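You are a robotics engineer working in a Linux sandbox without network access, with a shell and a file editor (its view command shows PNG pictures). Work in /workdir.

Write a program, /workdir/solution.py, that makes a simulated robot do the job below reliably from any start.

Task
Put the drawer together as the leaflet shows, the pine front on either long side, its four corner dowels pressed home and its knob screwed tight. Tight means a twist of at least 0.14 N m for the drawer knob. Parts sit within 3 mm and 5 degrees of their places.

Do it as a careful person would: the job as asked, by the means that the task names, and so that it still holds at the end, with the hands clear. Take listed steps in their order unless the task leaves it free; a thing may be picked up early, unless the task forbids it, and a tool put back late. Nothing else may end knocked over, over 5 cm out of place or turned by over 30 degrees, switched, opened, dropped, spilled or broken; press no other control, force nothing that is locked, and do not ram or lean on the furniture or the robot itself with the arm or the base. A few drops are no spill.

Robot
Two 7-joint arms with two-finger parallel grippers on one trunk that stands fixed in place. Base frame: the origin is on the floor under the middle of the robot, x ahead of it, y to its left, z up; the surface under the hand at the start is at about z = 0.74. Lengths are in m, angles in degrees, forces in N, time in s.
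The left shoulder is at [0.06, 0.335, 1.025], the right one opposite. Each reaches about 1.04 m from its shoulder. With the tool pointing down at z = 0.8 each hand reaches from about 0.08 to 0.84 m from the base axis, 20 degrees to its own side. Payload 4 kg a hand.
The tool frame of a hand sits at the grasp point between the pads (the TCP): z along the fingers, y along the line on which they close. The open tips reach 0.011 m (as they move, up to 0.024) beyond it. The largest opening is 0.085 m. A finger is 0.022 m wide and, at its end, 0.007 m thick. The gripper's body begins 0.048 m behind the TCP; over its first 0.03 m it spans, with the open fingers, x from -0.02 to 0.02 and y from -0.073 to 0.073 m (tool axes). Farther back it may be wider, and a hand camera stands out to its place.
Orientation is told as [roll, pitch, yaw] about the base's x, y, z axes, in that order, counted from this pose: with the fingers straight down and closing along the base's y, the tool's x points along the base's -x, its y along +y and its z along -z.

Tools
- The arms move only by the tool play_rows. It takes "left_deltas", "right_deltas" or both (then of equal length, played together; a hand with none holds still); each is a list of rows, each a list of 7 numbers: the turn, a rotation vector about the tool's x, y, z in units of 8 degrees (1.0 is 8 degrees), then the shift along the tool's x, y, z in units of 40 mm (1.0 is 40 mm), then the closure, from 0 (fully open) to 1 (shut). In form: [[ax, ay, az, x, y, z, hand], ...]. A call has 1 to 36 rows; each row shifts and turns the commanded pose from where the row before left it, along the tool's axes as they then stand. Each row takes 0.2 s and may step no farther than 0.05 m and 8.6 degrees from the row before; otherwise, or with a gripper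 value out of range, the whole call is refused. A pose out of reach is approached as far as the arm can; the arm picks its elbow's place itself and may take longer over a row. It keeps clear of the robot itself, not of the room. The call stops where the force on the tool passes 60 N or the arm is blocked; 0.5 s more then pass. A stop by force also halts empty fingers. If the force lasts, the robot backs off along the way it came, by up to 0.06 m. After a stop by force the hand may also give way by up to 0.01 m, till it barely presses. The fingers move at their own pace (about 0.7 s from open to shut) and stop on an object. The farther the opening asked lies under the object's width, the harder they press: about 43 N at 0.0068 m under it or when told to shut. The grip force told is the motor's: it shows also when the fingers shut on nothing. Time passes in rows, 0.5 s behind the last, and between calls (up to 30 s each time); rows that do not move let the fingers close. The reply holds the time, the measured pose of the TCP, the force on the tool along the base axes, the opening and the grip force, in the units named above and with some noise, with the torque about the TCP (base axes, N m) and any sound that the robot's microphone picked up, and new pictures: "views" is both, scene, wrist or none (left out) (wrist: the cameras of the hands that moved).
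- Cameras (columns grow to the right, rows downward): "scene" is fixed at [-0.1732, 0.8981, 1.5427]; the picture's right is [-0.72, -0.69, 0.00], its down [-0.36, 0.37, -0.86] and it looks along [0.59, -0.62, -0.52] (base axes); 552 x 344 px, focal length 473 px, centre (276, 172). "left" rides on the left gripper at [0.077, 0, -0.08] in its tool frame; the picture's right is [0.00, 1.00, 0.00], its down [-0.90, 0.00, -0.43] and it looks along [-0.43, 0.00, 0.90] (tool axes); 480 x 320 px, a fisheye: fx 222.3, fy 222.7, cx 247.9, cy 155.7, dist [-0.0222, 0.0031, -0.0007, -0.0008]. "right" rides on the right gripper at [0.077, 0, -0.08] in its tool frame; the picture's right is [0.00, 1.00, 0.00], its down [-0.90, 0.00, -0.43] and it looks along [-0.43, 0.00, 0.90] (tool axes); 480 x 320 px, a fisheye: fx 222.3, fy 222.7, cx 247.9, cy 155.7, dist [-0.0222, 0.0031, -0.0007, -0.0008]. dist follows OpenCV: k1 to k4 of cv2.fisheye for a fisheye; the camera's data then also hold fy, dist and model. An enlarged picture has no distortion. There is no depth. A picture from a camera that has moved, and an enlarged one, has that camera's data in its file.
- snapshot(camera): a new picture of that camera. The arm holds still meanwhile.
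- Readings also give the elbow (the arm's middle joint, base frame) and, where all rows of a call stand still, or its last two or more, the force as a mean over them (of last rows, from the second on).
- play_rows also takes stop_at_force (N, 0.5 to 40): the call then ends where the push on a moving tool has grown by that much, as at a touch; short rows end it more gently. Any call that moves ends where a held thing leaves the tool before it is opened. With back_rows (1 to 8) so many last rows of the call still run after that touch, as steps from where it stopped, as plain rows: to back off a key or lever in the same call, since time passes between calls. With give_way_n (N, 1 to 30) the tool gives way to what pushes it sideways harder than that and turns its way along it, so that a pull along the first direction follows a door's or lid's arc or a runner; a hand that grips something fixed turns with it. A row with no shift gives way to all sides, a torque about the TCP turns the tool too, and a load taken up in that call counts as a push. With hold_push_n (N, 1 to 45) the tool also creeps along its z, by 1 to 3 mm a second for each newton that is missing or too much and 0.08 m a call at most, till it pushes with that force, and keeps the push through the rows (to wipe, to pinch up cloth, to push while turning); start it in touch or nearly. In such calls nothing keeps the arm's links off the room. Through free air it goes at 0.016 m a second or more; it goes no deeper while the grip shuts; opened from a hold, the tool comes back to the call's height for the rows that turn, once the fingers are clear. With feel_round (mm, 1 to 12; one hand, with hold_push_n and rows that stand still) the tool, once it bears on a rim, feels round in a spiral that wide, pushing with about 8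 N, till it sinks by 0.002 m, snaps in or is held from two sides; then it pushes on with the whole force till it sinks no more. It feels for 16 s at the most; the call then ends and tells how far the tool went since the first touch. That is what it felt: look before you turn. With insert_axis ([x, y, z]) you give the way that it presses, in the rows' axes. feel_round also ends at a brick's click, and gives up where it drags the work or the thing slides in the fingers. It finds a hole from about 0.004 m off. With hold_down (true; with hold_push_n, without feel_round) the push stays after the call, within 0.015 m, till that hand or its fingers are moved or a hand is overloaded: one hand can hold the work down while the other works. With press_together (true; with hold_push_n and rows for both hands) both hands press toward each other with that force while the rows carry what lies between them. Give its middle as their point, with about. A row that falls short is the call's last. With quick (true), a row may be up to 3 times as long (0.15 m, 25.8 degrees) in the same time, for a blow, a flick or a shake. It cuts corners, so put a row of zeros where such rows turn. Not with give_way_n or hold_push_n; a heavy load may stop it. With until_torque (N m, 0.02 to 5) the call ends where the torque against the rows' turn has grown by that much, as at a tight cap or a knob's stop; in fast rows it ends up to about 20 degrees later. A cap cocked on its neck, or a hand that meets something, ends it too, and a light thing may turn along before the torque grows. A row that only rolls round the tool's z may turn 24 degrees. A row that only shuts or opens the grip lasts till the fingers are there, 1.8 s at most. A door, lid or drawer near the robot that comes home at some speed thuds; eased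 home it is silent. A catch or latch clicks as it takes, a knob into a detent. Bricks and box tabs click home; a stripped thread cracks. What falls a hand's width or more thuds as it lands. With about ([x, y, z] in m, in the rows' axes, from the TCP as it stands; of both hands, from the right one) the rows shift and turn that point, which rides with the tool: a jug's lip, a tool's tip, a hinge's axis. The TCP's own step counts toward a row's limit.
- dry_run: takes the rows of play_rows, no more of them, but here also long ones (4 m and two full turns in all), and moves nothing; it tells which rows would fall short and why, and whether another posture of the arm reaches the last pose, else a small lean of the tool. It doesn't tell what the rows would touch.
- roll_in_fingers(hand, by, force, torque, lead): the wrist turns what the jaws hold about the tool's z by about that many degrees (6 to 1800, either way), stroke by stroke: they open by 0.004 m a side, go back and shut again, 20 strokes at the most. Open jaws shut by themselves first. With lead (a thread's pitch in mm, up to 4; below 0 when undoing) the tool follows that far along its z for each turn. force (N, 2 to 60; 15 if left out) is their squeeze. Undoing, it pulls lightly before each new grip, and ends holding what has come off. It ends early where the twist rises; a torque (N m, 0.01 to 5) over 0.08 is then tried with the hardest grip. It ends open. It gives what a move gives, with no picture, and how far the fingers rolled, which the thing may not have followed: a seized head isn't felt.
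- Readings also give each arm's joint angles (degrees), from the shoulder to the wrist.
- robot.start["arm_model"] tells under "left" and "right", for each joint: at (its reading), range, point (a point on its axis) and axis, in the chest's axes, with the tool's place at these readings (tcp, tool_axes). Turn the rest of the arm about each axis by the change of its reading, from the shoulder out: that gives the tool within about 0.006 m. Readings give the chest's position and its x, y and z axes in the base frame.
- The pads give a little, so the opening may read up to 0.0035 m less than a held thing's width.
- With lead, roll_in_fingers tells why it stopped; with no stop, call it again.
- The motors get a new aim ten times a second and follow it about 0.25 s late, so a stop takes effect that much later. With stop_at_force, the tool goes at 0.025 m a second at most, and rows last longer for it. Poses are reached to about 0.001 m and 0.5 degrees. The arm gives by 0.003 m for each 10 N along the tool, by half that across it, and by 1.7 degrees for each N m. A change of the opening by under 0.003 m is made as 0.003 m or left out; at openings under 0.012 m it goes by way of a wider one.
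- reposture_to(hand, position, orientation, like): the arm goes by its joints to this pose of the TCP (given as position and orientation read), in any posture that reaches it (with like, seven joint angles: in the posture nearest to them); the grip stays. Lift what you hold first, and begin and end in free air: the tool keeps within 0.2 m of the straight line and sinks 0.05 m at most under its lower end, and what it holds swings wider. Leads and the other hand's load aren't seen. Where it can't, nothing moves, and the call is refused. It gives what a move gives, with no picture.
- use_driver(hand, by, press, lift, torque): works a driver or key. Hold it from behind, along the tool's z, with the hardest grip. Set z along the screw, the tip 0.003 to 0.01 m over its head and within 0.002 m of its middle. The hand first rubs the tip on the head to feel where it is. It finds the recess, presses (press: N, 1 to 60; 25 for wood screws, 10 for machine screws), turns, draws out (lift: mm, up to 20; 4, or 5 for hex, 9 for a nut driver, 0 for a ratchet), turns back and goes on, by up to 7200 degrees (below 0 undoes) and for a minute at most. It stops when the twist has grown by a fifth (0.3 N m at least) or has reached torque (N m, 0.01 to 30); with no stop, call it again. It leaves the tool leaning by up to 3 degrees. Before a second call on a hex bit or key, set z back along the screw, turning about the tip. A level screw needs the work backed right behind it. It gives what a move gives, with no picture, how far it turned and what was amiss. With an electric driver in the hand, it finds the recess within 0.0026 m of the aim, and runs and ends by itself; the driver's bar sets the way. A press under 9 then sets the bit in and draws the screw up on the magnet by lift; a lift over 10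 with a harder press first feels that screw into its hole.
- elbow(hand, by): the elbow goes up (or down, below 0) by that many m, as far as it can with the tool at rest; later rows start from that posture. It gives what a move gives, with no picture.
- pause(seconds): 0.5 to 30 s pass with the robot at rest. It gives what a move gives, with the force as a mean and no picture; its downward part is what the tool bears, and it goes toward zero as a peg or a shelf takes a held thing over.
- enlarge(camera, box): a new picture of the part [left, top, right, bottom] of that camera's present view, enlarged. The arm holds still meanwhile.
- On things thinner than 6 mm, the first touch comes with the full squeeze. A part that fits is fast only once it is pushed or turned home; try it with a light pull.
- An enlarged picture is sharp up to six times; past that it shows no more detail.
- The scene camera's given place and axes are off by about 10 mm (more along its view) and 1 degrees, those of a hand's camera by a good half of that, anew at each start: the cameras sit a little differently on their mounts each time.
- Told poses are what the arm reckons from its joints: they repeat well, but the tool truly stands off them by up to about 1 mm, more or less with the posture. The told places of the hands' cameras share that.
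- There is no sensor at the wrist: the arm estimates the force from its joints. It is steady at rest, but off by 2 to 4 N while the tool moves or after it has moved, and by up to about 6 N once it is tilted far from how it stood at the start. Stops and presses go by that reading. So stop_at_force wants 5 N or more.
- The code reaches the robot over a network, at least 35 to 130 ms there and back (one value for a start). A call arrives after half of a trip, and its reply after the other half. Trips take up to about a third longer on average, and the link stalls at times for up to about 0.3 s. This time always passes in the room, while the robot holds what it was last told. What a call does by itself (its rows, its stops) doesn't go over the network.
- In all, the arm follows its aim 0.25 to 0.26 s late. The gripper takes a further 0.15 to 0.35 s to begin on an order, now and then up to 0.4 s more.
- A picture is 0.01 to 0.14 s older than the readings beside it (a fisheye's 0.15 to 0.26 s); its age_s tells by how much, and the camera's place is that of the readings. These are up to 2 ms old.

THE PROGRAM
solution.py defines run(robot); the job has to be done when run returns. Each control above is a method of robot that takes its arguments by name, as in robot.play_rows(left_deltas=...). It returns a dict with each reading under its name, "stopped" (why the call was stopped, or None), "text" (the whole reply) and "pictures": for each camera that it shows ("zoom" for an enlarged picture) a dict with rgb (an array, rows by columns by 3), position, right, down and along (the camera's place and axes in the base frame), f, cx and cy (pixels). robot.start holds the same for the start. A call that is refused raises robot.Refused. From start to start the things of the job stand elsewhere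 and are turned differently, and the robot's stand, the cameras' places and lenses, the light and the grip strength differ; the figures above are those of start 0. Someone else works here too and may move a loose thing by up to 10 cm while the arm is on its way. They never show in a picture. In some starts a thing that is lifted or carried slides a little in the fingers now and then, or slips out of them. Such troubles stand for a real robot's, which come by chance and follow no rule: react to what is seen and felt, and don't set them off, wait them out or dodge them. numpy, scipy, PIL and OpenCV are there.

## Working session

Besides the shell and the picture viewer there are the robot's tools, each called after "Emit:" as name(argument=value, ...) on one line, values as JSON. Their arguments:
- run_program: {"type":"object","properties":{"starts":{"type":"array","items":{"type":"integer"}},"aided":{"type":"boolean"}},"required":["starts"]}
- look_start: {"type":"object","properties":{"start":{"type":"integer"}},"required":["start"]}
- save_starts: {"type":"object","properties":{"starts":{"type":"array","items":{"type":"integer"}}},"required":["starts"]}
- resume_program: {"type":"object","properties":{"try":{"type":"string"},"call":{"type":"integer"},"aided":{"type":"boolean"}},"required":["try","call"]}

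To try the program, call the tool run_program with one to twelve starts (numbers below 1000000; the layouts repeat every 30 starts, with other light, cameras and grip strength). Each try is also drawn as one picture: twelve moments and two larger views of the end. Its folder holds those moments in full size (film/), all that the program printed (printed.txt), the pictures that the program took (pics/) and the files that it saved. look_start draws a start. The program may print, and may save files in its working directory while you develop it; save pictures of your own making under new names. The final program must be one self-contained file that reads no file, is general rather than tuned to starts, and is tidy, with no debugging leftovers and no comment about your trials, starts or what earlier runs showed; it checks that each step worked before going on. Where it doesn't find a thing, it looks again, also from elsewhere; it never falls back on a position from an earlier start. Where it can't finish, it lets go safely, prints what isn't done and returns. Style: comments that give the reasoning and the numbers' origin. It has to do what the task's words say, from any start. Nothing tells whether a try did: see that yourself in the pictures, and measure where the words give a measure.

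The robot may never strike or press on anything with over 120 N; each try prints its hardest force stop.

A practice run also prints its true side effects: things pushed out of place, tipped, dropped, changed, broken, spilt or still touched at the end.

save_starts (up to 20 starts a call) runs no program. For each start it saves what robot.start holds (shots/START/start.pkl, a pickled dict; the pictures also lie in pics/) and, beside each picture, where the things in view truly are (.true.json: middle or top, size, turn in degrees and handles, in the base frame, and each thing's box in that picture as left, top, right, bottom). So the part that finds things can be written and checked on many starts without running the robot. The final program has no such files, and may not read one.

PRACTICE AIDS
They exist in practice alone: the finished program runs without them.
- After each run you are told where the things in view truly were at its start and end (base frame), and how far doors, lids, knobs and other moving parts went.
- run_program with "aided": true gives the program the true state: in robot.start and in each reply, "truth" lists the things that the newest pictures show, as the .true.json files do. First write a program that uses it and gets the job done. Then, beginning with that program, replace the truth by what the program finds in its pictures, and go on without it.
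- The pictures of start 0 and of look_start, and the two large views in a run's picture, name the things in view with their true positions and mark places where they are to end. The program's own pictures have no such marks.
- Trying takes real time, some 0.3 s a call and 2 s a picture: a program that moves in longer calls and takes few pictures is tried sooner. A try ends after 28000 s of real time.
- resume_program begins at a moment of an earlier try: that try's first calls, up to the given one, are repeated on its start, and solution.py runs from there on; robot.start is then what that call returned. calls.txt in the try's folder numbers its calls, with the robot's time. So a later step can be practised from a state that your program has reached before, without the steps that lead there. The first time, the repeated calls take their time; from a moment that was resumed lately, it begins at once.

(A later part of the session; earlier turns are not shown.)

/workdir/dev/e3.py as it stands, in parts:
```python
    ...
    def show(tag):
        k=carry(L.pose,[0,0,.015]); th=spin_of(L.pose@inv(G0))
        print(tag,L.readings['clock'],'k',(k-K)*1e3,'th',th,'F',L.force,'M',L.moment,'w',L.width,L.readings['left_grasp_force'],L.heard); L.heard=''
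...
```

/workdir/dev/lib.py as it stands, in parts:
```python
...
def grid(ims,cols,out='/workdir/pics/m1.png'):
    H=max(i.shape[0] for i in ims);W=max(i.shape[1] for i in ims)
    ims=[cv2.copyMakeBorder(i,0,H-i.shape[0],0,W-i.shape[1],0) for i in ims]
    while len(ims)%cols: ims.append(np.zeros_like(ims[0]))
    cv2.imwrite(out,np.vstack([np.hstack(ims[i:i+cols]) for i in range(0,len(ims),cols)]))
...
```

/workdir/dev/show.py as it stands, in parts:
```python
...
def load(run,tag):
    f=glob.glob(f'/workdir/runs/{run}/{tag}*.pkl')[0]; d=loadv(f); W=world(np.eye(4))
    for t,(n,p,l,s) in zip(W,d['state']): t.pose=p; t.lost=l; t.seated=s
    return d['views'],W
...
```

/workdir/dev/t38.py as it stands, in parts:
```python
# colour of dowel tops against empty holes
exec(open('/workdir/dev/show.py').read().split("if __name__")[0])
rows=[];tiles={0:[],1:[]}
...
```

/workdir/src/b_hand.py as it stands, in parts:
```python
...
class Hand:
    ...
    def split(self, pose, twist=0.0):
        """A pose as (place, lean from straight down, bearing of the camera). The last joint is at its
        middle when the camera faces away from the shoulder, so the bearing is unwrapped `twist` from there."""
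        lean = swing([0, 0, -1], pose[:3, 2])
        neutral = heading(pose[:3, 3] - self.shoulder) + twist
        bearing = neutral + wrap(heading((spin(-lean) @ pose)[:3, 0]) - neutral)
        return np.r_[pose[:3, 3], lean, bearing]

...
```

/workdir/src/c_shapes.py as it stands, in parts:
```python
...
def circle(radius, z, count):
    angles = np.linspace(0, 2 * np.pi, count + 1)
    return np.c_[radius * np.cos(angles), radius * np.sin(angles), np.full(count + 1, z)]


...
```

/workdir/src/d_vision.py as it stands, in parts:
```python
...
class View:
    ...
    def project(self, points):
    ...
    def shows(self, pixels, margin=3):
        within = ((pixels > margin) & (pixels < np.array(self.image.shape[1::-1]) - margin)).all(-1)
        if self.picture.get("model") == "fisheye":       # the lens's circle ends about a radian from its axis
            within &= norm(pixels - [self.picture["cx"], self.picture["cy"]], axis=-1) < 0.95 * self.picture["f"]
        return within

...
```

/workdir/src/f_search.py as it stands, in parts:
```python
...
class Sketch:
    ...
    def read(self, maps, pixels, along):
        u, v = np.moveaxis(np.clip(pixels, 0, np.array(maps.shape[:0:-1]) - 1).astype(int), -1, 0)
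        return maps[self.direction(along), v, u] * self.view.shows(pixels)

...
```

```bash
cd /workdir; grep -E "INSTALL|DROP|now|SKIP|RECOVER|SHOVE|FURTHER|seek|set down|60 N|blocked|Trace" runs/043_start62/log.txt | sed -E 's/ [0-9]+s [0-9]+r\]/]/' | cut -c1-150
```

```text
[74]   seek trough ('[724.6 -11.1 763.7] x[   1 -100    0] z[ -1   0 100]', [401.16, 0.82]) d001_seek
[85] INSTALL right side [749.5 226.9 782.3] x[100   0   0] z[  0   0 100]
[108] INSTALL left side [749.5 274.9 782.4] x[-100    0    0] z[  0   0 100]
[135] INSTALL back [ 669.4 -280.1  782.6] x[100   0   0] z[  0   0 100]
[163] INSTALL front [ 669.3 -350.1  773.5] x[100   0   0] z[  0 100  -1]
[207] INSTALL dowel 1 [714.4 133.9 780.7] x[100   0   0] z[  0   0 100]
[242] INSTALL dowel 2 [764.5 133.9 780.9] x[100   0   0] z[  0   0 100]
[250] DROP dowel 2 0.62 [ 86.4 -37.3  85.5]
[251] RECOVER dowel 2 Mishap('dropped')
[262]   seek dowel 2 NOT FOUND d020_seek
[271]   seek dowel 2 NOT FOUND d021_seek
[280]   seek dowel 2 NOT FOUND d022_seek
[292]   seek dowel 2 NOT FOUND d023_seek
[302]   seek dowel 2 ('[535.8 -82.6 759. ] x[   0    1 -100] z[  1 100   1]', [37.79, 0.49]) d024_seek
[302]   now dowel 2 False [-79.1 -42.1  -5.3] truth []
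[302] INSTALL dowel 2 [535.8 -82.6 759. ] x[   0    1 -100] z[  1 100   1]
[302]  SHOVE dowel 2 [-79.1 -42.1  -5.3] d025_shove
[311] RECOVER dowel 2 Mishap('the dowel 2 had to be moved for a better grip')
[320]   seek dowel 2 NOT FOUND d026_seek
[330]   seek dowel 2 ('[535.8  -1.7 760.3] x[   0    4 -100] z[   0 -100   -4]', [39.66, 0.65]) d027_seek
[330]   now dowel 2 False [-79.   38.8  -4.1] truth []
[330] INSTALL dowel 2 [535.8  -1.7 760.3] x[   0    4 -100] z[   0 -100   -4]
[330]  SHOVE dowel 2 [-79.   38.8  -4.1] d028_shove
[339] RECOVER dowel 2 Mishap('the dowel 2 had to be moved for a better grip')
[348]   seek dowel 2 NOT FOUND d029_seek
[358]   seek dowel 2 NOT FOUND d030_seek
[370]   seek dowel 2 ('[874.9  58.8 817.7] x[-27  64 -72] z[-15  71  69]', [23.0, 0.48]) d031_seek
[370]   now dowel 2 False [260.   99.3  53.3] truth []
[370] INSTALL dowel 2 [874.9  58.8 817.7] x[-27  64 -72] z[-15  71  69]
[372] RECOVER dowel 2 Mishap('the dowel 2 has moved')
[379]   seek dowel 2 NOT FOUND d033_seek
[390]   seek dowel 2 NOT FOUND d034_seek
[401]   seek dowel 2 NOT FOUND d035_seek
[410]   seek dowel 2 NOT FOUND d036_seek
[419]   seek dowel 2 NOT FOUND d037_seek
[430]   seek dowel 2 ('[535.8 -77.8 759.6] x[   0    6 -100] z[ -1 100   6]', [37.17, 0.54]) d038_seek
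[430]   now dowel 2 False [-79.1 -37.3  -4.8] truth []
[430] INSTALL dowel 2 [535.8 -77.8 759.6] x[   0    6 -100] z[ -1 100   6]
[430]  SHOVE dowel 2 [-79.1 -37.3  -4.8] d039_shove
[438] RECOVER dowel 2 Mishap('the dowel 2 had to be moved for a better grip')
[447]   seek dowel 2 NOT FOUND d040_seek
[458]   seek dowel 2 ('[536.  -68.4 757.6] x[   0   -2 -100] z[  2 100  -2]', [40.58, 0.47]) d041_seek
[458]   now dowel 2 False [-78.8 -27.8  -6.8] truth []
[458] INSTALL dowel 2 [536.  -68.4 757.6] x[   0   -2 -100] z[  2 100  -2]
[458]  SHOVE dowel 2 [-78.8 -27.8  -6.8] d042_shove
[465] RECOVER dowel 2 Mishap('the dowel 2 had to be moved for a better grip')
[475]   seek dowel 2 NOT FOUND d043_seek
[485]   seek dowel 2 ('[536.4 -15.7 759.4] x[   0    2 -100] z[  -1 -100   -2]', [39.3, 0.6]) d044_seek
[485]   now dowel 2 False [-78.5  24.8  -5. ] truth []
[485] INSTALL dowel 2 [536.4 -15.7 759.4] x[   0    2 -100] z[  -1 -100   -2]
[485]  SHOVE dowel 2 [-78.5  24.8  -5. ] d045_shove
[491] RECOVER dowel 2 Mishap('the dowel 2 had to be moved for a better grip')
[500]   seek dowel 2 NOT FOUND d046_seek
[510]   seek dowel 2 ('[535.8 -82.3 759.4] x[   0    3 -100] z[   0 -100   -3]', [37.11, 0.52]) d047_seek
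[510]   now dowel 2 False [-79.  -41.8  -4.9] truth []
[510] INSTALL dowel 2 [535.8 -82.3 759.4] x[   0    3 -100] z[   0 -100   -3]
[510]  SHOVE dowel 2 [-79.  -41.8  -4.9] d048_shove
[518] RECOVER dowel 2 Mishap('the dowel 2 had to be moved for a better grip')
[527]   seek dowel 2 NOT FOUND d049_seek
[538]   seek dowel 2 NOT FOUND d050_seek
[547]   seek dowel 2 NOT FOUND d051_seek
[557]   seek dowel 2 NOT FOUND d052_seek
[565]   seek dowel 2 NOT FOUND d053_seek
[575]   seek dowel 2 NOT FOUND d054_seek
[584]   seek dowel 2 NOT FOUND d055_seek
[594]   seek dowel 2 NOT FOUND d056_seek
[603]   seek dowel 2 NOT FOUND d057_seek
[611]   seek dowel 2 NOT FOUND d058_seek
[619]   seek dowel 2 NOT FOUND d059_seek
[619]   now dowel 2 True [-94.6  16.1  -4.9] truth [[0.1, 0.213, 0.016], [0.15, 0.213, 0.016], [-0.064, -0.108, 0.028], [0.111, -0.003, -0.001]]
[619] SKIP dowel 2 [520.3 -24.4 759.4] x[   0    3 -100] z[   0 -100   -3] True d060_skip
[619] INSTALL dowel 3 [764.5 171.8 780.8] x[100   0   0] z[  0   0 100]
[627] DROP dowel 3 0.29 [ 86.3 135.3  85.4]
[628] RECOVER dowel 3 Mishap('dropped')
[639]   seek dowel 2 ('[764.3 171.9 780.8] x[-58 -82   0] z[   1    0 -100]', [29.62, 0.85]) d061_seek
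[639]   seek dowel 3 NOT FOUND d061_seek
[649]   seek dowel 3 NOT FOUND d062_seek
[661]   seek dowel 3 NOT FOUND d063_seek
[670]   seek dowel 3 NOT FOUND d064_seek
[681]   seek dowel 3 ('[536.4  -3.6 758.1] x[   0   -2 -100] z[  0 100  -2]', [40.62, 0.57]) d065_seek
[681]   now dowel 3 False [-78.5  36.9  -6.3] truth []
[681] INSTALL dowel 3 [536.4  -3.6 758.1] x[   0   -2 -100] z[  0 100  -2]
[681]  SHOVE dowel 3 [-78.5  36.9  -6.3] d066_shove
[681] RECOVER dowel 3 Mishap('there is no room to grip the dowel 3')
[690]   seek dowel 3 NOT FOUND d067_seek
[700]   seek dowel 3 ('[535.8 -81.1 758.9] x[   0    4 -100] z[   0 -100   -4]', [37.06, 0.48]) d068_seek
[700]   now dowel 3 False [-79.  -40.5  -5.5] truth []
[700] INSTALL dowel 3 [535.8 -81.1 758.9] x[   0    4 -100] z[   0 -100   -4]
[700]  SHOVE dowel 3 [-79.  -40.5  -5.5] d069_shove
[707] RECOVER dowel 3 Mishap('the dowel 3 had to be moved for a better grip')
[716]   seek dowel 3 NOT FOUND d070_seek
[727]   seek dowel 3 ('[535.9 -33.6 758.3] x[   0   -2 -100] z[  -2 -100    2]', [38.89, 0.53]) d071_seek
[727]   now dowel 3 False [-78.9   6.9  -6.1] truth []
[727] INSTALL dowel 3 [535.9 -33.6 758.3] x[   0   -2 -100] z[  -2 -100    2]
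[727]  SHOVE dowel 3 [-78.9   6.9  -6.1] d072_shove
[735] RECOVER dowel 3 Mishap('the dowel 3 had to be moved for a better grip')
[747]   seek dowel 3 NOT FOUND d073_seek
[759]   seek dowel 3 NOT FOUND d074_seek
[768]   seek dowel 3 NOT FOUND d075_seek
[778]   seek dowel 3 NOT FOUND d076_seek
[789]   seek dowel 3 NOT FOUND d077_seek
[797]   seek dowel 3 NOT FOUND d078_seek
[806]   seek dowel 3 NOT FOUND d079_seek
[816]   seek dowel 3 NOT FOUND d080_seek
[825]   seek dowel 3 NOT FOUND d081_seek
[833]   seek dowel 3 NOT FOUND d082_seek
[841]   seek dowel 3 NOT FOUND d083_seek
[841]   now dowel 3 True [-95.5  68.7  -6.1] truth [[0.1, 0.213, 0.016], [0.15, 0.213, 0.016], [-0.064, -0.108, 0.028], [0.111, -0.003, -0.001]]
[841] SKIP dowel 3 [519.4  28.2 758.3] x[   0   -2 -100] z[  -2 -100    2] True d084_skip
[841] INSTALL dowel 4 [714.4 171.8 780.7] x[100   0   0] z[  0   0 100]
[871] INSTALL long divider 1 [ 669.5 -200.2  780.2] x[100   0   0] z[  0   0 100]
[879] DROP long divider 1 0.52 [ 38.7 -56.8  92.4]
[880] RECOVER long divider 1 Mishap('dropped')
[893]   seek dowel 3 ('[ 639.2 -150.9  817.2] x[   1    1 -100] z[-79 -62  -1]', [44.75, 0.61]) d088_seek
[893]   seek long divider 1 ('[ 676.1 -153.9  815.3] x[-79 -61   0] z[ 61 -79   0]', [452.44, 0.86]) d088_seek
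[893]   now long divider 1 False [  61.4 -113.3   51. ] truth [[0.062, -0.113, 0.051]]
[893] INSTALL long divider 1 [ 676.1 -153.9  815.3] x[-79 -61   0] z[ 61 -79   0]
[935] INSTALL long divider 2 [ 669.4 -238.3  780.4] x[100   0   0] z[  0   1 100]
[944] DROP long divider 2 0.18 [  28.8 -143.    96.8]
[945] RECOVER long divider 2 Mishap('dropped')
[955]   seek long divider 2 ('[ 661.  -221.2  795.5] x[-99 -13   0] z[  0   0 100]', [394.3, 0.83]) d094_seek
[955]   seek dowel 3 NOT FOUND d095_seek
[965]   seek dowel 3 NOT FOUND d096_seek
[975]   seek dowel 3 NOT FOUND d097_seek
[984]   seek dowel 3 NOT FOUND d098_seek
[993]   seek dowel 3 NOT FOUND d099_seek
[1004]   seek dowel 3 ('[535.9 -74.2 758.2] x[   0    2 -100] z[   0 -100   -2]', [40.44, 0.5]) d100_seek
[1004]   now long divider 2 False [  46.3 -180.7   31. ] truth [[0.047, -0.18, 0.031]]
[1004] INSTALL long divider 2 [ 661.  -221.2  795.4] x[-99 -13   0] z[  0   0 100]
[1027] INSTALL short divider 1 [584.6 160.7 780.4] x[100   0   0] z[  0   0 100]
[1037] DROP short divider 1 0.54 [-7.4  2.7 88.6]
[1038] RECOVER short divider 1 Mishap('dropped')
[1049]   seek short divider 1 ('[598.4  38.8 813.6] x[-100    3    5] z[  -3 -100    0]', [212.61, 0.79]) d104_seek
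[1049]   seek dowel 3 NOT FOUND d105_seek
[1059]   seek dowel 3 NOT FOUND d106_seek
[1070]   seek dowel 3 NOT FOUND d107_seek
[1080]   seek dowel 3 ('[535.5   2.1 759.9] x[   0    1 -100] z[ -1 100   1]', [39.86, 0.57]) d108_seek
[1080]   now short divider 1 False [-16.3  79.4  49. ] truth [[-0.016, 0.08, 0.049]]
[1080] INSTALL short divider 1 [598.4  38.9 813.4] x[-100    3    5] z[  -3 -100    1]
[1125] INSTALL short divider 2 [584.5 198.8 780.4] x[100   0   0] z[  0   0 100]
[1148] INSTALL short divider 3 [584.7 236.8 780.4] x[100   0   0] z[  0   0 100]
[1155] DROP short divider 3 0.63 [-4.  62.2 87.5]
[1156] RECOVER short divider 3 Mishap('dropped')
[1168]   seek short divider 3 ('[603.8  99.7 771.4] x[-98  -4  21] z[   5 -100    2]', [235.75, 0.86]) d117_seek
[1168]   seek dowel 3 NOT FOUND d118_seek
[1179]   seek dowel 3 NOT FOUND d119_seek
[1190]   seek dowel 3 NOT FOUND d120_seek
[1198]   seek dowel 3 NOT FOUND d121_seek
[1207]   seek dowel 3 NOT FOUND d122_seek
[1217]   seek dowel 3 NOT FOUND d123_seek
[1227]   seek dowel 3 NOT FOUND d124_seek
[1236]   seek dowel 3 NOT FOUND d125_seek
[1245]   seek dowel 3 NOT FOUND d126_seek
[1256]   seek dowel 3 NOT FOUND d127_seek
[1266]   seek dowel 3 NOT FOUND d128_seek
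[1266]   now short divider 3 False [-11.2 140.4   7.2] truth [[-0.011, 0.141, 0.007]]
[1266] INSTALL short divider 3 [603.9  99.7 771.6] x[-98  -4  21] z[   5 -100    2]
[1266]  SHOVE short divider 3 [-11.2 140.4   7.2] d129_shove
[1274] RECOVER short divider 3 Mishap('the short divider 3 had to be moved for a better grip')
[1285]   seek dowel 3 NOT FOUND d130_seek
[1285]   seek short divider 3 ('[627.6 105.5 762.3] x[-99  12   0] z[-12 -98  17]', [324.4, 0.9]) d130_seek
[1287]   seek knob ('[552.2 131.5 767.9] x[ 31  18 -94] z[81 46 35]', [51.74, 0.87]) d131_seek
[1297]   seek dowel 3 NOT FOUND d132_seek
[1307]   seek dowel 3 NOT FOUND d133_seek
[1316]   seek dowel 3 NOT FOUND d134_seek
[1327]   seek dowel 3 NOT FOUND d135_seek
[1336]   seek dowel 3 NOT FOUND d136_seek
[1346]   seek dowel 3 NOT FOUND d137_seek
[1356]   seek dowel 3 NOT FOUND d138_seek
[1365]   seek dowel 3 NOT FOUND d139_seek
[1373]   seek dowel 3 NOT FOUND d140_seek
[1383]   seek dowel 3 NOT FOUND d141_seek
[1383]   now short divider 3 False [ 12.3 146.2  -2.5] truth [[0.013, 0.147, -0.003]]
[1383] INSTALL short divider 3 [627.5 105.5 761.8] x[-99  12   0] z[-12 -98  16]
[1383]  SHOVE short divider 3 [ 12.3 146.2  -2.5] d142_shove
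[1390] RECOVER short divider 3 Mishap('the short divider 3 had to be moved for a better grip')
[1399]   seek dowel 3 NOT FOUND d143_seek
[1399]   seek short divider 3 ('[627.3 113.8 759.1] x[ 99 -15  -1] z[-15 -99   0]', [364.85, 0.86]) d143_seek
[1409]   seek dowel 3 NOT FOUND d144_seek
[1421]   seek dowel 3 ('[881.8  66.2 813.1] x[  6  27 -96] z[19 94 27]', [25.51, 0.56]) d145_seek
[1421]   now short divider 3 False [ 12.1 154.4  -5.6] truth [[0.013, 0.155, -0.006]]
[1421] INSTALL short divider 3 [627.2 113.7 758.8] x[ 99 -15   0] z[-15 -99   1]
[1421]  SHOVE short divider 3 [ 12.1 154.4  -5.6] d146_shove
[1421] RECOVER short divider 3 Mishap('there is no room to grip the short divider 3')
[1431]   now short divider 3 False [ 12.1 154.5  -5.3] truth [[0.013, 0.155, -0.006]]
[1431] INSTALL short divider 3 [627.3 113.8 759. ] x[ 99 -15  -1] z[-15 -99  -1]
[1431]  SHOVE short divider 3 [ 12.1 154.5  -5.3] d147_shove
[1431] RECOVER short divider 3 Mishap('there is no room to grip the short divider 3')
[1439]   now short divider 3 False [ 12.1 154.5  -5.3] truth [[0.013, 0.155, -0.006]]
[1439] SKIP short divider 3 [627.3 113.8 759.1] x[ 99 -15  -1] z[-15 -99  -1] False d148_skip
[1439] INSTALL short divider 4 [584.7 274.8 780.4] x[100   0   0] z[  0   0 100]
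[1461] INSTALL trough [724.4 -11.3 764.1] x[   1 -100    0] z[  1   0 100]
[1484] DROP trough 0.74 [-1.  -1.1 85.7]
[1485] RECOVER trough Mishap('dropped')
[1495]   seek trough ('[489.2 -35.6 760.3] x[   0 -100    0] z[-81   0  59]', [373.14, 0.63]) d154_seek
[1495]   now trough False [-126.3    5.2   -4.1] truth [[-0.126, 0.013, -0.015]]
[1495] INSTALL trough [489.2 -35.6 760.3] x[   0 -100    0] z[-81   0  59]
[1497] RECOVER trough Mishap('the trough has moved')
[1507]   seek trough ('[488.8 -27.9 749.1] x[   0 -100    0] z[ -1   0 100]', [329.06, 0.94]) d156_seek
[1507]   now trough False [-126.7   12.9  -15.3] truth [[-0.126, 0.013, -0.015]]
[1507] INSTALL trough [488.8 -27.9 749.1] x[   0 -100    0] z[ -1   0 100]
[1513] RECOVER trough Mishap('the fingers did not get the trough')
[1522]   now trough False [-124.1   13.2  -15.2] truth [[-0.123, 0.014, -0.015]]
[1522] INSTALL trough [491.4 -27.6 749.2] x[   0 -100    0] z[ -1   0 100]
[1530] RECOVER trough Mishap('the fingers did not get the trough')
[1540]   now trough False [-124.3   13.2  -15.3] truth [[-0.123, 0.014, -0.015]]
[1540] INSTALL trough [491.2 -27.6 749.1] x[   0 -100    0] z[ -2   0 100]
[1547] RECOVER trough Mishap('the fingers did not get the trough')
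[1556]   now trough False [-124.    13.3  -15.5] truth [[-0.124, 0.014, -0.015]]
[1556] INSTALL trough [495.1 -27.7 748.9] x[   0 -100    0] z[ -1   0 100]
[1564] RECOVER trough Mishap('the fingers did not get the trough')
[1574]   now trough False [-124.5   13.2  -15.3] truth [[-0.124, 0.013, -0.015]]
[1574] INSTALL trough [494.5 -27.8 749. ] x[   0 -100    0] z[ -1   0 100]
[1580] RECOVER trough Mishap('the fingers did not get the trough')
[1589]   now trough False [-123.8   13.4  -15.5] truth [[-0.123, 0.013, -0.015]]
[1589] INSTALL trough [495.3 -27.6 748.9] x[   0 -100    0] z[ -2   0 100]
[1599] RECOVER trough Mishap('the fingers did not get the trough')
[1610]   now trough False [-123.7   13.   -15.4] truth [[-0.123, 0.013, -0.015]]
[1610] INSTALL trough [495.3 -28.  749. ] x[   0 -100    0] z[ -1   0 100]
[1616] RECOVER trough Mishap('the fingers did not get the trough')
[1625]   now trough False [-124.7   12.4  -15.2] truth [[-0.13, 0.013, -0.015]]
[1625] INSTALL trough [495.1 -28.4 749.1] x[   1 -100   -1] z[ -1  -1 100]
[1634] RECOVER trough Mishap('the fingers did not get the trough')
[1643]   now trough False [-123.9   12.5  -15.3] truth [[-0.124, 0.013, -0.015]]
[1643] INSTALL trough [498.9 -28.5 749. ] x[   1 -100    0] z[ -1   0 100]
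[1652] RECOVER trough Mishap('the fingers did not get the trough')
[1661]   now trough False [-123.5   12.7  -15.5] truth [[-0.123, 0.013, -0.015]]
[1661] SKIP trough [500.4 -28.2 748.8] x[   1 -100    0] z[ -2   0 100] False d157_skip
[1661] INSTALL knob [559.7 131.  767.2] x[ 31  18 -93] z[81 46 36]
[1661]  SHOVE knob [-64.2 171.9   2.8] d158_shove
[1667] RECOVER knob Mishap('the knob had to be moved for a better grip')
[1678]   seek knob ('[542.5 127.2 767.4] x[ 36   0 -93] z[90 25 35]', [60.15, 0.92]) d159_seek
[1678]   now knob False [-81.4 168.2   3. ] truth [[-0.081, 0.168, 0.002]]
[1678] INSTALL knob [542.5 127.2 767.4] x[ 36   0 -93] z[90 25 35]
[1687]  set down left [421.5  55.3 771.7] lean[-0. -0.] b-30
[1691] RECOVER knob Mishap('the knob had to be moved for a better grip')
[1702]   seek knob ('[433.2  50.  752.3] x[ 30 -17 -94] z[ 83 -43  35]', [53.22, 0.88]) d160_seek
[1702]   now knob False [-190.6   90.9  -12.1] truth [[-0.19, 0.091, -0.013]]
[1702] INSTALL knob [433.2  50.  752.3] x[ 30 -17 -94] z[ 83 -43  35]
[1710] DROP knob 0.51 [-141.2   39.6   22.5]
[1711] RECOVER knob Mishap('dropped')
[1723]   seek knob ('[446.1 -14.2 753. ] x[-100    0    2] z[  -2    1 -100]', [55.05, 0.71]) d161_seek
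[1723]   now knob False [-177.7   26.7  -11.4] truth []
[1723] INSTALL knob [446.1 -14.2 753. ] x[-100    0    2] z[  -2    1 -100]
[1746] DROP knob 0.15 [-165.    -3.    61.1]
[1747] RECOVER knob Mishap('dropped')
[1759]   seek knob ('[ 464.7 -136.4  752.4] x[-35 -21 -91] z[-75 -52  41]', [91.31, 0.78]) d164_seek
[1759]   now knob False [-159.1  -95.5  -11.9] truth [[-0.159, -0.095, -0.013]]
[1759] INSTALL knob [ 464.7 -136.4  752.4] x[-35 -21 -91] z[-75 -52  41]
[1761] RECOVER knob Mishap('the knob has moved')
[1772]   seek knob ('[ 465.  -136.5  752.5] x[-35 -20 -91] z[-75 -52  40]', [59.67, 0.94]) d166_seek
[1772]   now knob False [-158.9  -95.6  -11.8] truth [[-0.159, -0.095, -0.013]]
[1772] INSTALL knob [ 465.  -136.5  752.5] x[-35 -20 -91] z[-75 -52  40]
[1774] RECOVER knob Mishap('the knob has moved')
[1785]   seek knob ('[ 465.1 -136.6  752.3] x[-35 -21 -91] z[-75 -52  41]', [59.31, 0.93]) d168_seek
[1785]   now knob False [-158.8  -95.7  -12.1] truth [[-0.159, -0.095, -0.013]]
[1785] INSTALL knob [ 465.1 -136.6  752.3] x[-35 -21 -91] z[-75 -52  41]
[1787] RECOVER knob Mishap('the knob has moved')
[1798]   seek knob ('[ 464.8 -136.4  752.7] x[-35 -20 -92] z[-75 -52  40]', [59.47, 0.92]) d170_seek
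[1798]   now knob False [-159.   -95.5  -11.7] truth [[-0.159, -0.095, -0.013]]
[1798] INSTALL knob [ 464.8 -136.4  752.7] x[-35 -20 -92] z[-75 -52  40]
[1800] RECOVER knob Mishap('the knob has moved')
[1811]   seek knob ('[ 465.  -136.6  752.4] x[-23 -36 -90] z[-75 -52  40]', [59.9, 0.94]) d172_seek
[1811]   now knob False [-158.9  -95.7  -11.9] truth [[-0.159, -0.095, -0.013]]
[1811] INSTALL knob [ 465.  -136.6  752.4] x[-23 -36 -90] z[-75 -52  40]
[1813] RECOVER knob Mishap('the knob has moved')
[1824]   seek knob ('[ 464.9 -136.5  752.6] x[-34 -20 -92] z[-76 -52  40]', [59.35, 0.92]) d174_seek
[1824]   now knob False [-159.   -95.6  -11.8] truth [[-0.159, -0.095, -0.013]]
[1824] INSTALL knob [ 464.9 -136.5  752.6] x[-34 -20 -92] z[-76 -52  40]
[1826] RECOVER knob Mishap('the knob has moved')
[1837]   seek knob ('[ 464.9 -136.4  752.6] x[-35 -20 -92] z[-75 -52  40]', [59.4, 0.92]) d176_seek
[1837]   now knob False [-159.   -95.5  -11.7] truth [[-0.159, -0.095, -0.013]]
[1837] INSTALL knob [ 464.9 -136.4  752.6] x[-35 -20 -92] z[-75 -52  40]
[1839] RECOVER knob Mishap('the knob has moved')
[1850]   seek knob ('[ 465.1 -136.5  752.4] x[-35 -20 -91] z[-75 -52  40]', [59.46, 0.93]) d178_seek
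[1850]   now knob False [-158.8  -95.5  -11.9] truth [[-0.159, -0.095, -0.013]]
[1850] INSTALL knob [ 465.1 -136.5  752.4] x[-35 -20 -91] z[-75 -52  40]
[1852] RECOVER knob Mishap('the knob has moved')
[1863]   seek knob ('[ 464.9 -136.4  752.6] x[-35 -20 -92] z[-75 -52  40]', [59.4, 0.93]) d180_seek
[1863]   now knob False [-159.   -95.5  -11.8] truth [[-0.159, -0.095, -0.013]]
[1863] INSTALL knob [ 464.9 -136.4  752.6] x[-35 -20 -92] z[-75 -52  40]
[1865] RECOVER knob Mishap('the knob has moved')
[1876]   seek knob ('[ 464.9 -136.5  752.5] x[-35 -20 -92] z[-75 -52  40]', [59.61, 0.92]) d182_seek
[1876]   now knob False [-159.   -95.6  -11.8] truth [[-0.159, -0.095, -0.013]]
[1876] INSTALL knob [ 464.9 -136.5  752.5] x[-35 -20 -92] z[-75 -52  40]
[1878] RECOVER knob Mishap('the knob has moved')
[1889]   seek knob ('[ 464.9 -136.4  752.7] x[-35 -20 -92] z[-75 -52  40]', [59.49, 0.92]) d184_seek
[1889]   now knob False [-159.   -95.5  -11.6] truth [[-0.159, -0.095, -0.013]]
[1889] INSTALL knob [ 464.9 -136.4  752.7] x[-35 -20 -92] z[-75 -52  40]
[1891] RECOVER knob Mishap('the knob has moved')
[1903]   seek knob ('[ 464.9 -136.3  752.6] x[-35 -20 -92] z[-75 -52  40]', [59.54, 0.89]) d186_seek
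[1903]   now knob False [-159.   -95.3  -11.7] truth [[-0.159, -0.095, -0.013]]
[1903] SKIP knob [ 464.9 -136.3  752.6] x[-35 -20 -92] z[-75 -52  40] False d187_skip
```

```bash
cd /workdir && for f in runs/0[2-4][0-9]_start*/log.txt; do awk -v f=$(dirname $f|cut -c6-) '/INSTALL/{p=$5" "$6} /left the tool/&&/  stop/{print f,p,$1,$2,substr($0,index($0,"stop"),45)}' $f; done | cut -c1-150 | head -40; awk -F'[[ ]' '$2>=1507 && $2<=1531' runs/043_start62/log.txt | cut -c1-220;  awk -F'[[ ]' '$2>=1759 && $2<=1775' runs/043_start62/log.txt | cut -c1-220
```

```text
038_start25 dowel 3 [306 619s stop left stopped in row 7 (left hand): the h
041_start32 trough [723.2 [513 904s stop left stopped in row 7 (left hand): the h
041_start55 trough [715.1 [501 925s stop left stopped in row 4 (left hand): the h
041_start55 left side [747 1476s stop left stopped in row 2 (left hand): the h
041_start55 left side [764 1512s stop left stopped in row 4 (left hand): the h
041_start55 right side [2101 6276s stop left stopped in row 3 (left hand): the h
041_start57 knob [545.5 [520 926s stop left stopped in row 5 (left hand): the h
042_start57 front [447.2 [362 728s stop right stopped in row 2 (right hand): the
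[1507 3452s 2776r]   follow racks [ 0.1  0.1 -0.   0.   0.  -0. ] [574.  69.  70.]
[1507 3452s 2777r]   follow bottom [-0.2  0.1  0.   0.  -0.  -0. ] [1374.   74.   76.]
[1507 3452s 2782r]   seek trough ('[488.8 -27.9 749.1] x[   0 -100    0] z[ -1   0 100]', [329.06, 0.94]) d156_seek
[1507 3452s 2782r]   now trough False [-126.7   12.9  -15.3] truth [[-0.126, 0.013, -0.015]]
[1507 3452s 2782r] INSTALL trough [488.8 -27.9 749.1] x[   0 -100    0] z[ -1   0 100]
[1507 3452s 2784r]  pick cost 0.7 w37 [7. 7.] grip [-0.   0.  27.1] x[-100    0    0] z[   0    0 -100] | right [483.9 -28.  775.8] lean[  0.1 -10.5] b90 right [ 424.5 -130.1  794.5] lean[0. 0.] b-30
[1509 3462s 2789r]   confirm trough  [-0.1  0.1 -0.4 -0.3  0.2 -0.1] [80. 90.] 
[1513 3469s 2799r]   grasp 51.5 [-0.8  0.4  1. ]
[1513 3469s 2799r] RECOVER trough Mishap('the fingers did not get the trough')
[1514 3471s 2801r]  survey [488.7 -27.9 764.4]
[1522 3482s 2810r]   follow racks [ 0.   0.1 -0.   0.   0.  -0. ] [595.  69.  69.]
[1522 3482s 2810r]   follow bottom [-0.2  0.1  0.   0.  -0.  -0.1] [1355.   73.   76.]
[1522 3482s 2812r]   confirm trough  [ 2.6  0.3  0.5  0.2 -0.4  0.1] [337.  94.] 
[1522 3482s 2812r]   now trough False [-124.1   13.2  -15.2] truth [[-0.123, 0.014, -0.015]]
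[1522 3482s 2812r] INSTALL trough [491.4 -27.6 749.2] x[   0 -100    0] z[ -1   0 100]
[1522 3482s 2813r]  pick cost 0.8 w37 [7. 7.] grip [-0.   0.  27.1] x[100   0   0] z[   0    0 -100] | left [486.3 -27.6 775.8] lean[  0.  -10.7] b-90 left [424.5  49.9 779.5] lean[-0.  0.] b-90
[1525 3494s 2819r]   confirm trough  [-0.   0.2 -0.3  0.1  0.2  0.1] [81. 91.] 
[1530 3502s 2830r]   grasp 51.2 [-0.5  1.4  0.4]
[1530 3502s 2830r] RECOVER trough Mishap('the fingers did not get the trough')
[1531 3504s 2831r]  survey [491.3 -27.4 764.4]
[1759 4003s 3295r]   seek knob ('[ 464.7 -136.4  752.4] x[-35 -21 -91] z[-75 -52  41]', [91.31, 0.78]) d164_seek
[1759 4003s 3295r]   now knob False [-159.1  -95.5  -11.9] truth [[-0.159, -0.095, -0.013]]
[1759 4003s 3295r] INSTALL knob [ 464.7 -136.4  752.4] x[-35 -21 -91] z[-75 -52  41]
[1759 4003s 3295r]  pick cost 1.6 w26 [7. 7.] grip [-13.   0.  13.] x[-50   0 -87] z[ 87   0 -50] | right [ 459.5 -140.5  769.6] lean[ 4.7 -4.2] b34 right [524.  -38.  800.9] lean[-13.4 -30.4] b4
[1761 4014s 3301r]   confirm knob LOST [ 0.  0.  0.  0. -0.  0.] [77. 35.] d165_confirm
[1761 4014s 3301r] RECOVER knob Mishap('the knob has moved')
[1762 4016s 3302r]  survey [ 464.7 -136.4  764.4]
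[1770 4032s 3313r]   follow racks [ 0.1 -0.2 -0.   0.  -0.  -0.1] [298.  61.  62.]
[1770 4032s 3313r]   follow bottom [-0.2  0.   0.   0.   0.   0. ] [724.  64.  67.]
[1772 4042s 3331r]   seek knob ('[ 465.  -136.5  752.5] x[-35 -20 -91] z[-75 -52  40]', [59.67, 0.94]) d166_seek
[1772 4042s 3331r]   now knob False [-158.9  -95.6  -11.8] truth [[-0.159, -0.095, -0.013]]
[1772 4042s 3331r] INSTALL knob [ 465.  -136.5  752.5] x[-35 -20 -91] z[-75 -52  40]
[1772 4042s 3332r]  pick cost 1.6 w26 [7. 7.] grip [-13.   0.  13.] x[-50   0 -87] z[ 87   0 -50] | right [ 459.7 -140.6  769.7] lean[ 4.8 -4.3] b34 right [524.  -38.  800.9] lean[-13.4 -30.4] b4
[1774 4053s 3337r]   confirm knob LOST [ 0.  0.  0. -0.  0.  0.] [77. 36.] d167_confirm
[1774 4053s 3337r] RECOVER knob Mishap('the knob has moved')
[1775 4054s 3337r]  survey [ 465.  -136.5  764.4]
```

```bash
cd /workdir && grep -E "DROP|now|SKIP|RECOVER|SHOVE|FURTHER|seek|set down|60 N|blocked|Trace|twist" runs/043_start66/log.txt | sed -E 's/ [0-9]+s [0-9]+r\]/]/' | cut -c1-130; grep -E "stop .*F \[" runs/043_start62/log.txt | grep -v "changed by" | cut -c1-200
```

```text
[78]   seek trough ('[796.   40.4 764.2] x[   5 -100    0] z[  0   0 100]', [427.52, 0.88]) d001_seek
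[249] DROP dowel 2 0.51 [ 86.4 -37.5  85.3]
[250] RECOVER dowel 2 Mishap('dropped')
[265]   seek dowel 2 ('[705.1  40.3 759. ] x[   0    0 -100] z[-83 -56   0]', [37.1, 0.63]) d020_seek
[265]   now dowel 2 False [90.6 30.  -5.4] truth [[0.091, 0.03, -0.006]]
[265]  SHOVE dowel 2 [90.6 30.  -5.4] d021_shove
[273] RECOVER dowel 2 Mishap('the dowel 2 had to be moved for a better grip')
[282]   seek dowel 2 NOT FOUND d022_seek
[294]   seek dowel 2 ('[701.   46.7 758.3] x[  -2   -2 -100] z[66 75 -3]', [33.53, 0.66]) d023_seek
[294]   now dowel 2 False [86.6 36.4 -6. ] truth [[0.087, 0.036, -0.006]]
[294]  SHOVE dowel 2 [86.6 36.4 -6. ] d024_shove
[300] RECOVER dowel 2 Mishap('the dowel 2 had to be moved for a better grip')
[309]   seek dowel 2 NOT FOUND d025_seek
[321]   seek dowel 2 ('[697.   50.4 758.7] x[  -1   -2 -100] z[-47 -88   2]', [30.28, 0.64]) d026_seek
[321]   now dowel 2 False [82.6 40.1 -5.7] truth [[0.083, 0.04, -0.006]]
[321]  SHOVE dowel 2 [82.6 40.1 -5.7] d027_shove
[328] RECOVER dowel 2 Mishap('the dowel 2 had to be moved for a better grip')
[340]   seek dowel 2 ('[707.8  53.6 759.2] x[   0    0 -100] z[-57 -82  -1]', [38.0, 0.54]) d028_seek
[340]   now dowel 2 False [93.4 43.3 -5.2] truth [[0.094, 0.043, -0.006]]
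[340]  SHOVE dowel 2 [93.4 43.3 -5.2] d029_shove
[349] RECOVER dowel 2 Mishap('the dowel 2 had to be moved for a better grip')
[358]   seek dowel 2 NOT FOUND d030_seek
[370]   seek dowel 2 ('[706.5  70.9 759.4] x[   2    0 -100] z[-100   -4   -2]', [35.01, 0.61]) d031_seek
[370]   now dowel 2 False [92.1 60.6 -4.9] truth [[0.092, 0.06, -0.006]]
[376] RECOVER dowel 2 Mishap('the fingers did not get the dowel 2')
[387]   seek dowel 2 ('[706.9  73.9 759.1] x[ -10   -1 -100] z[-100   -1   10]', [37.66, 0.72]) d032_seek
[387]   now dowel 2 False [92.4 63.6 -5.3] truth [[0.092, 0.063, -0.006]]
[447] DROP dowel 3 0.46 [ 81.7 129.2  85.7]
[448] RECOVER dowel 3 Mishap('dropped')
[461]   seek dowel 3 ('[727.1 199.  775.8] x[   3    0 -100] z[97 23  3]', [40.88, 0.87]) d038_seek
[461]   now dowel 3 False [112.5 189.   11.5] truth [[0.1, 0.212, 0.016], [0.112, 0.189, 0.012]]
[550] DROP long divider 1 0.9 [29.5  0.7 97.6]
[551] RECOVER long divider 1 Mishap('dropped')
[563]   seek long divider 1 ('[646.5 -27.5 834.4] x[31 95  0] z[  0   0 100]', [291.83, 0.71]) d047_seek
[563]   now long divider 1 False [ 32.  -37.3  70.1] truth [[0.032, -0.038, 0.07]]
[597] DROP long divider 2 0.59 [ -7.  -57.5  93.4]
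[598] RECOVER long divider 2 Mishap('dropped')
[609]   seek long divider 2 ('[607.6 -74.4 815.1] x[68 73  0] z[-73  68   1]', [331.94, 0.78]) d051_seek
[609]   now long divider 2 False [ -7.  -84.1  50.8] truth [[-0.008, -0.084, 0.051]]
[653] DROP short divider 1 0.33 [-12.7  43.6  86.8]
[654] RECOVER short divider 1 Mishap('dropped')
[665]   seek short divider 1 ('[581.  139.2 777.5] x[96 29  0] z[  1  -1 100]', [171.51, 0.82]) d057_seek
[665]   now short divider 1 False [-33.6 129.5  13.2] truth [[-0.034, 0.129, 0.013]]
[741] DROP short divider 3 0.99 [-1.1 25.7 87.5]
[742] RECOVER short divider 3 Mishap('dropped')
[755]   seek short divider 3 ('[610.6  74.3 812.9] x[-100   -2    5] z[   2 -100   -1]', [210.6, 0.81]) d066_seek
[755]   now short divider 3 False [-4.1 65.  48.6] truth [[-0.005, 0.066, 0.049]]
[840]  set down left [445.1 -45.3 773.3] lean[-26.  15.] b60
[845] RECOVER trough Mishap('the trough had to be moved for a better grip')
[855]   seek trough ('[424.3 -80.5 748.5] x[52 86  0] z[  2  -1 100]', [407.72, 0.78]) d076_seek
[855]   now trough False [-190.   -90.5  -15.9] truth [[-0.19, -0.091, -0.015]]
[862] DROP trough 0.42 [-63.2 -30.   74.5]
[863] RECOVER trough Mishap('dropped')
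[872]   seek trough ('[464.1 -54.9 748.5] x[22 98  0] z[  3  -1 100]', [371.35, 0.83]) d077_seek
[872]   now trough False [-150.1  -64.9  -15.9] truth [[-0.15, -0.065, -0.015]]
[902] DROP knob 0.13 [-77.4 127.   79.3]
[903] RECOVER knob Mishap('dropped')
[914]   seek knob ('[548.5 159.3 766.8] x[ 31  18 -93] z[91 21 35]', [61.23, 0.86]) d081_seek
[914]   now knob False [-66.1 149.2   2.5] truth [[-0.066, 0.149, 0.002]]
[921]  set down left [425.2 -59.4 764.5] lean[-60.   0.] b-90
[926] RECOVER knob Mishap('the knob had to be moved for a better grip')
[939]   seek knob ('[424.8 -80.1 751.9] x[100   0  -7] z[ 7 -7 99]', [64.5, 0.77]) d082_seek
[939]   now knob False [-189.9  -90.2  -12.4] truth [[-0.19, -0.091, -0.012]]
[948] DROP knob 0.57 [-132.   -26.8   19.2]
[949] RECOVER knob Mishap('dropped')
[960]   seek knob ('[416.4 -90.7 752.5] x[ 36  23 -90] z[57 71 41]', [51.93, 0.85]) d083_seek
[960]   now knob False [-198.3 -100.8  -11.8] truth [[-0.199, -0.101, -0.013]]
[1034] twist 0.04 [-0.6  0.4  0.3]
[1037] twist 0.39 [ 0.8 -5.5 -0.6]
[1040] twist 0.39 [ 3.  -6.7 -2.2]
[1564 3569s 2891r]    stop left stopped in row 1 (left hand): the force on the tool passed its limit at 60  F [-0.6  0.6 -0.4] w 51.5
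[1634 3709s 3019r]    stop right stopped in row 1 (right hand): the force on the tool passed its limit at 60 F [0.4 0.9 1. ] w 48.9
```

```bash
cd /workdir && cat dev/show.py | head -40; python3 dev/show.py 043_start62 0.8 d165:knob d024:x 2>&1 | tail -3
```

```text
# python3 dev/show.py RUN d001[:name] ...  overlays of the stored state on the stored views
exec(open('/workdir/dev/lib.py').read())
def load(run,tag):
    f=glob.glob(f'/workdir/runs/{run}/{tag}*.pkl')[0]; d=loadv(f); W=world(np.eye(4))
    for t,(n,p,l,s) in zip(W,d['state']): t.pose=p; t.lost=l; t.seated=s
    return d['views'],W
if __name__=='__main__' and 'show' in sys.argv[0]:
    ims=[]; sc=float(sys.argv[2])
    for a in sys.argv[3:]:
        tag,_,nm=a.partition(':'); V,W=load(sys.argv[1],tag); W=[t for t in W if not t.lost]
        T=[t for t in W if nm in t.name]; O=[t for t in W if t not in T]
        ims+=[draw(v,T,O,sc,.85) if T else cv2.resize(v.picture['rgb'][:,:,::-1],None,fx=sc,fy=sc) for v in V]
    grid(ims,int(1650/480/sc))
```

View /workdir/pics/m1.png

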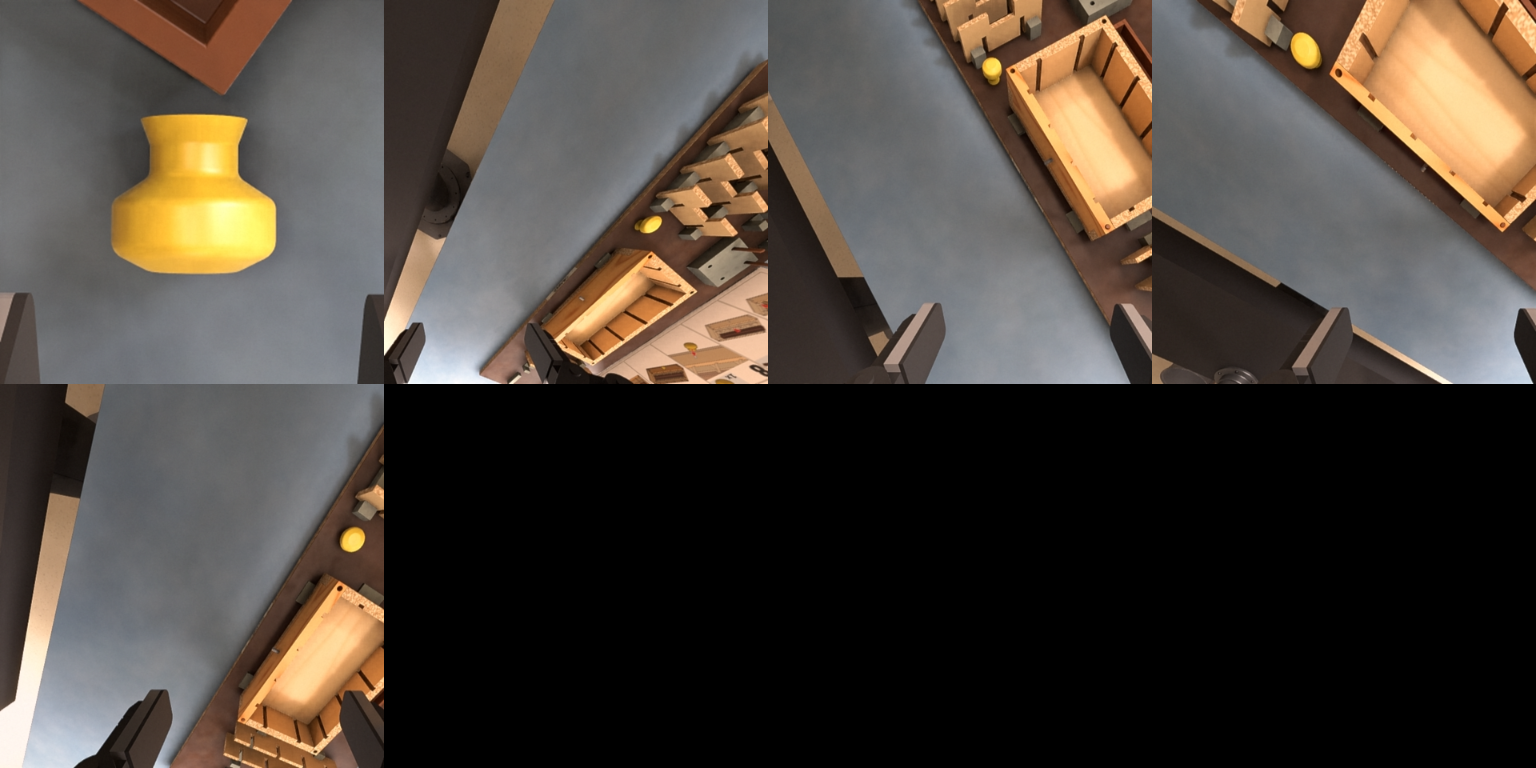

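```bash
cd /workdir && cat dev/lib.py | head -40; cat > dev/t43.py <<'EOF'
exec(open('/workdir/dev/show.py').read().split("if __name__")[0])
P=np.array([0.294,-0.106,0.743]); ims=[]
for tag in ('d024','d055','d056','d057','d058','d059','d051','d052','d053','d054'):
    V,W=load('043_start62',tag)
    for v in V:
        p=v.project(P[None])[0]
        if v.shows(p[None],15)[0]:
            im=v.picture['rgb'][:,:,::-1].copy(); cv2.circle(im,tuple(p.astype(int)),30,(0,0,255)); cv2.putText(im,tag,(5,20),0,.7,(0,255,0)); ims.append(cv2.resize(im,None,fx=.8,fy=.8))
print(len(ims)); grid(ims[:8],4)
EOF
python3 dev/t43.py; grep -n "survey" runs/043_start62/log.txt | sed -n 4,9p
```

```text
import glob,pickle,time,json,sys
for f in sorted(glob.glob('/workdir/src/*.py')): exec(compile(open(f).read(),f,'exec'))
np.set_printoptions(precision=2,suppress=True,linewidth=200)
def draw(view,things,others,scale=1.5,gamma=.7):
    im=cv2.resize((255*(view.image[:,:,::-1]/255)**gamma).astype(np.uint8),None,fx=scale,fy=scale,interpolation=cv2.INTER_CUBIC)
    e=Edges(view,things,others); z=np.zeros(len(e.weight))
    if len(z):
        a=agreement(z,*e.measure(z+3),z+1)[0]
        for m,t,k,w in zip(e.middle,e.along,a,e.weight):
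            p,q=[tuple(int(x) for x in ((m+s*t)*scale-.5)*16) for s in(-.3,.3)]
            cv2.line(im,p,q,(0,255,0) if k>.5 else (255,128,0) if w<.3 else (0,0,255),1,cv2.LINE_AA,4)
    return im
def grid(ims,cols,out='/workdir/pics/m1.png'):
    H=max(i.shape[0] for i in ims);W=max(i.shape[1] for i in ims)
    ims=[cv2.copyMakeBorder(i,0,H-i.shape[0],0,W-i.shape[1],0) for i in ims]
    while len(ims)%cols: ims.append(np.zeros_like(ims[0]))
    cv2.imwrite(out,np.vstack([np.hstack(ims[i:i+cols]) for i in range(0,len(ims),cols)]))
def dp(a,b):
    return np.r_[(a[:3,3]-b[:3,3])*1e3,spin_of(a@inv(b))]
def unflat(d):
    v=View.__new__(View); v.picture=d['picture']; v.camera=d['camera']; v.tool=d['tool']; v.name=d['name']; v.truth=d['truth']
    v.image=v.picture['rgb'].astype(np.float32); v.hands=[Thing('h',hull_at(w),p) for p,w in d['hands']]; return v
def loadv(f):
    d=pickle.load(open(f,'rb')); d['views']=[unflat(v) for v in d['views']]; return d
def world(D,truth=()):
    P=kit()
    for p in P:
        p.pose=D@p.slot
        for t in truth:
            if p.name in('trough','knob','back') and p.name in t['name']: p.pose=shift(*t['centre'])@turn('z',t['yaw'])
    return [Thing('board',BOARD,D),Thing('racks',RACKS,D),Thing('bottom',BOTTOM,D)]+P
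11
96:[253 490s 412r]  survey [700.1 -77.5 764.4]
100:[262 511s 430r]  survey [684.5 -40.1 764.4]
104:[271 534s 448r]  survey [ 684.4 -260.1  764.4]
108:[280 553s 462r]  survey [684.5 179.9 764.4]
112:[292 586s 487r]  survey [444.5 -40.1 764.4]
120:[312 638s 527r]  survey [520.2 -24.6 764.4]
```

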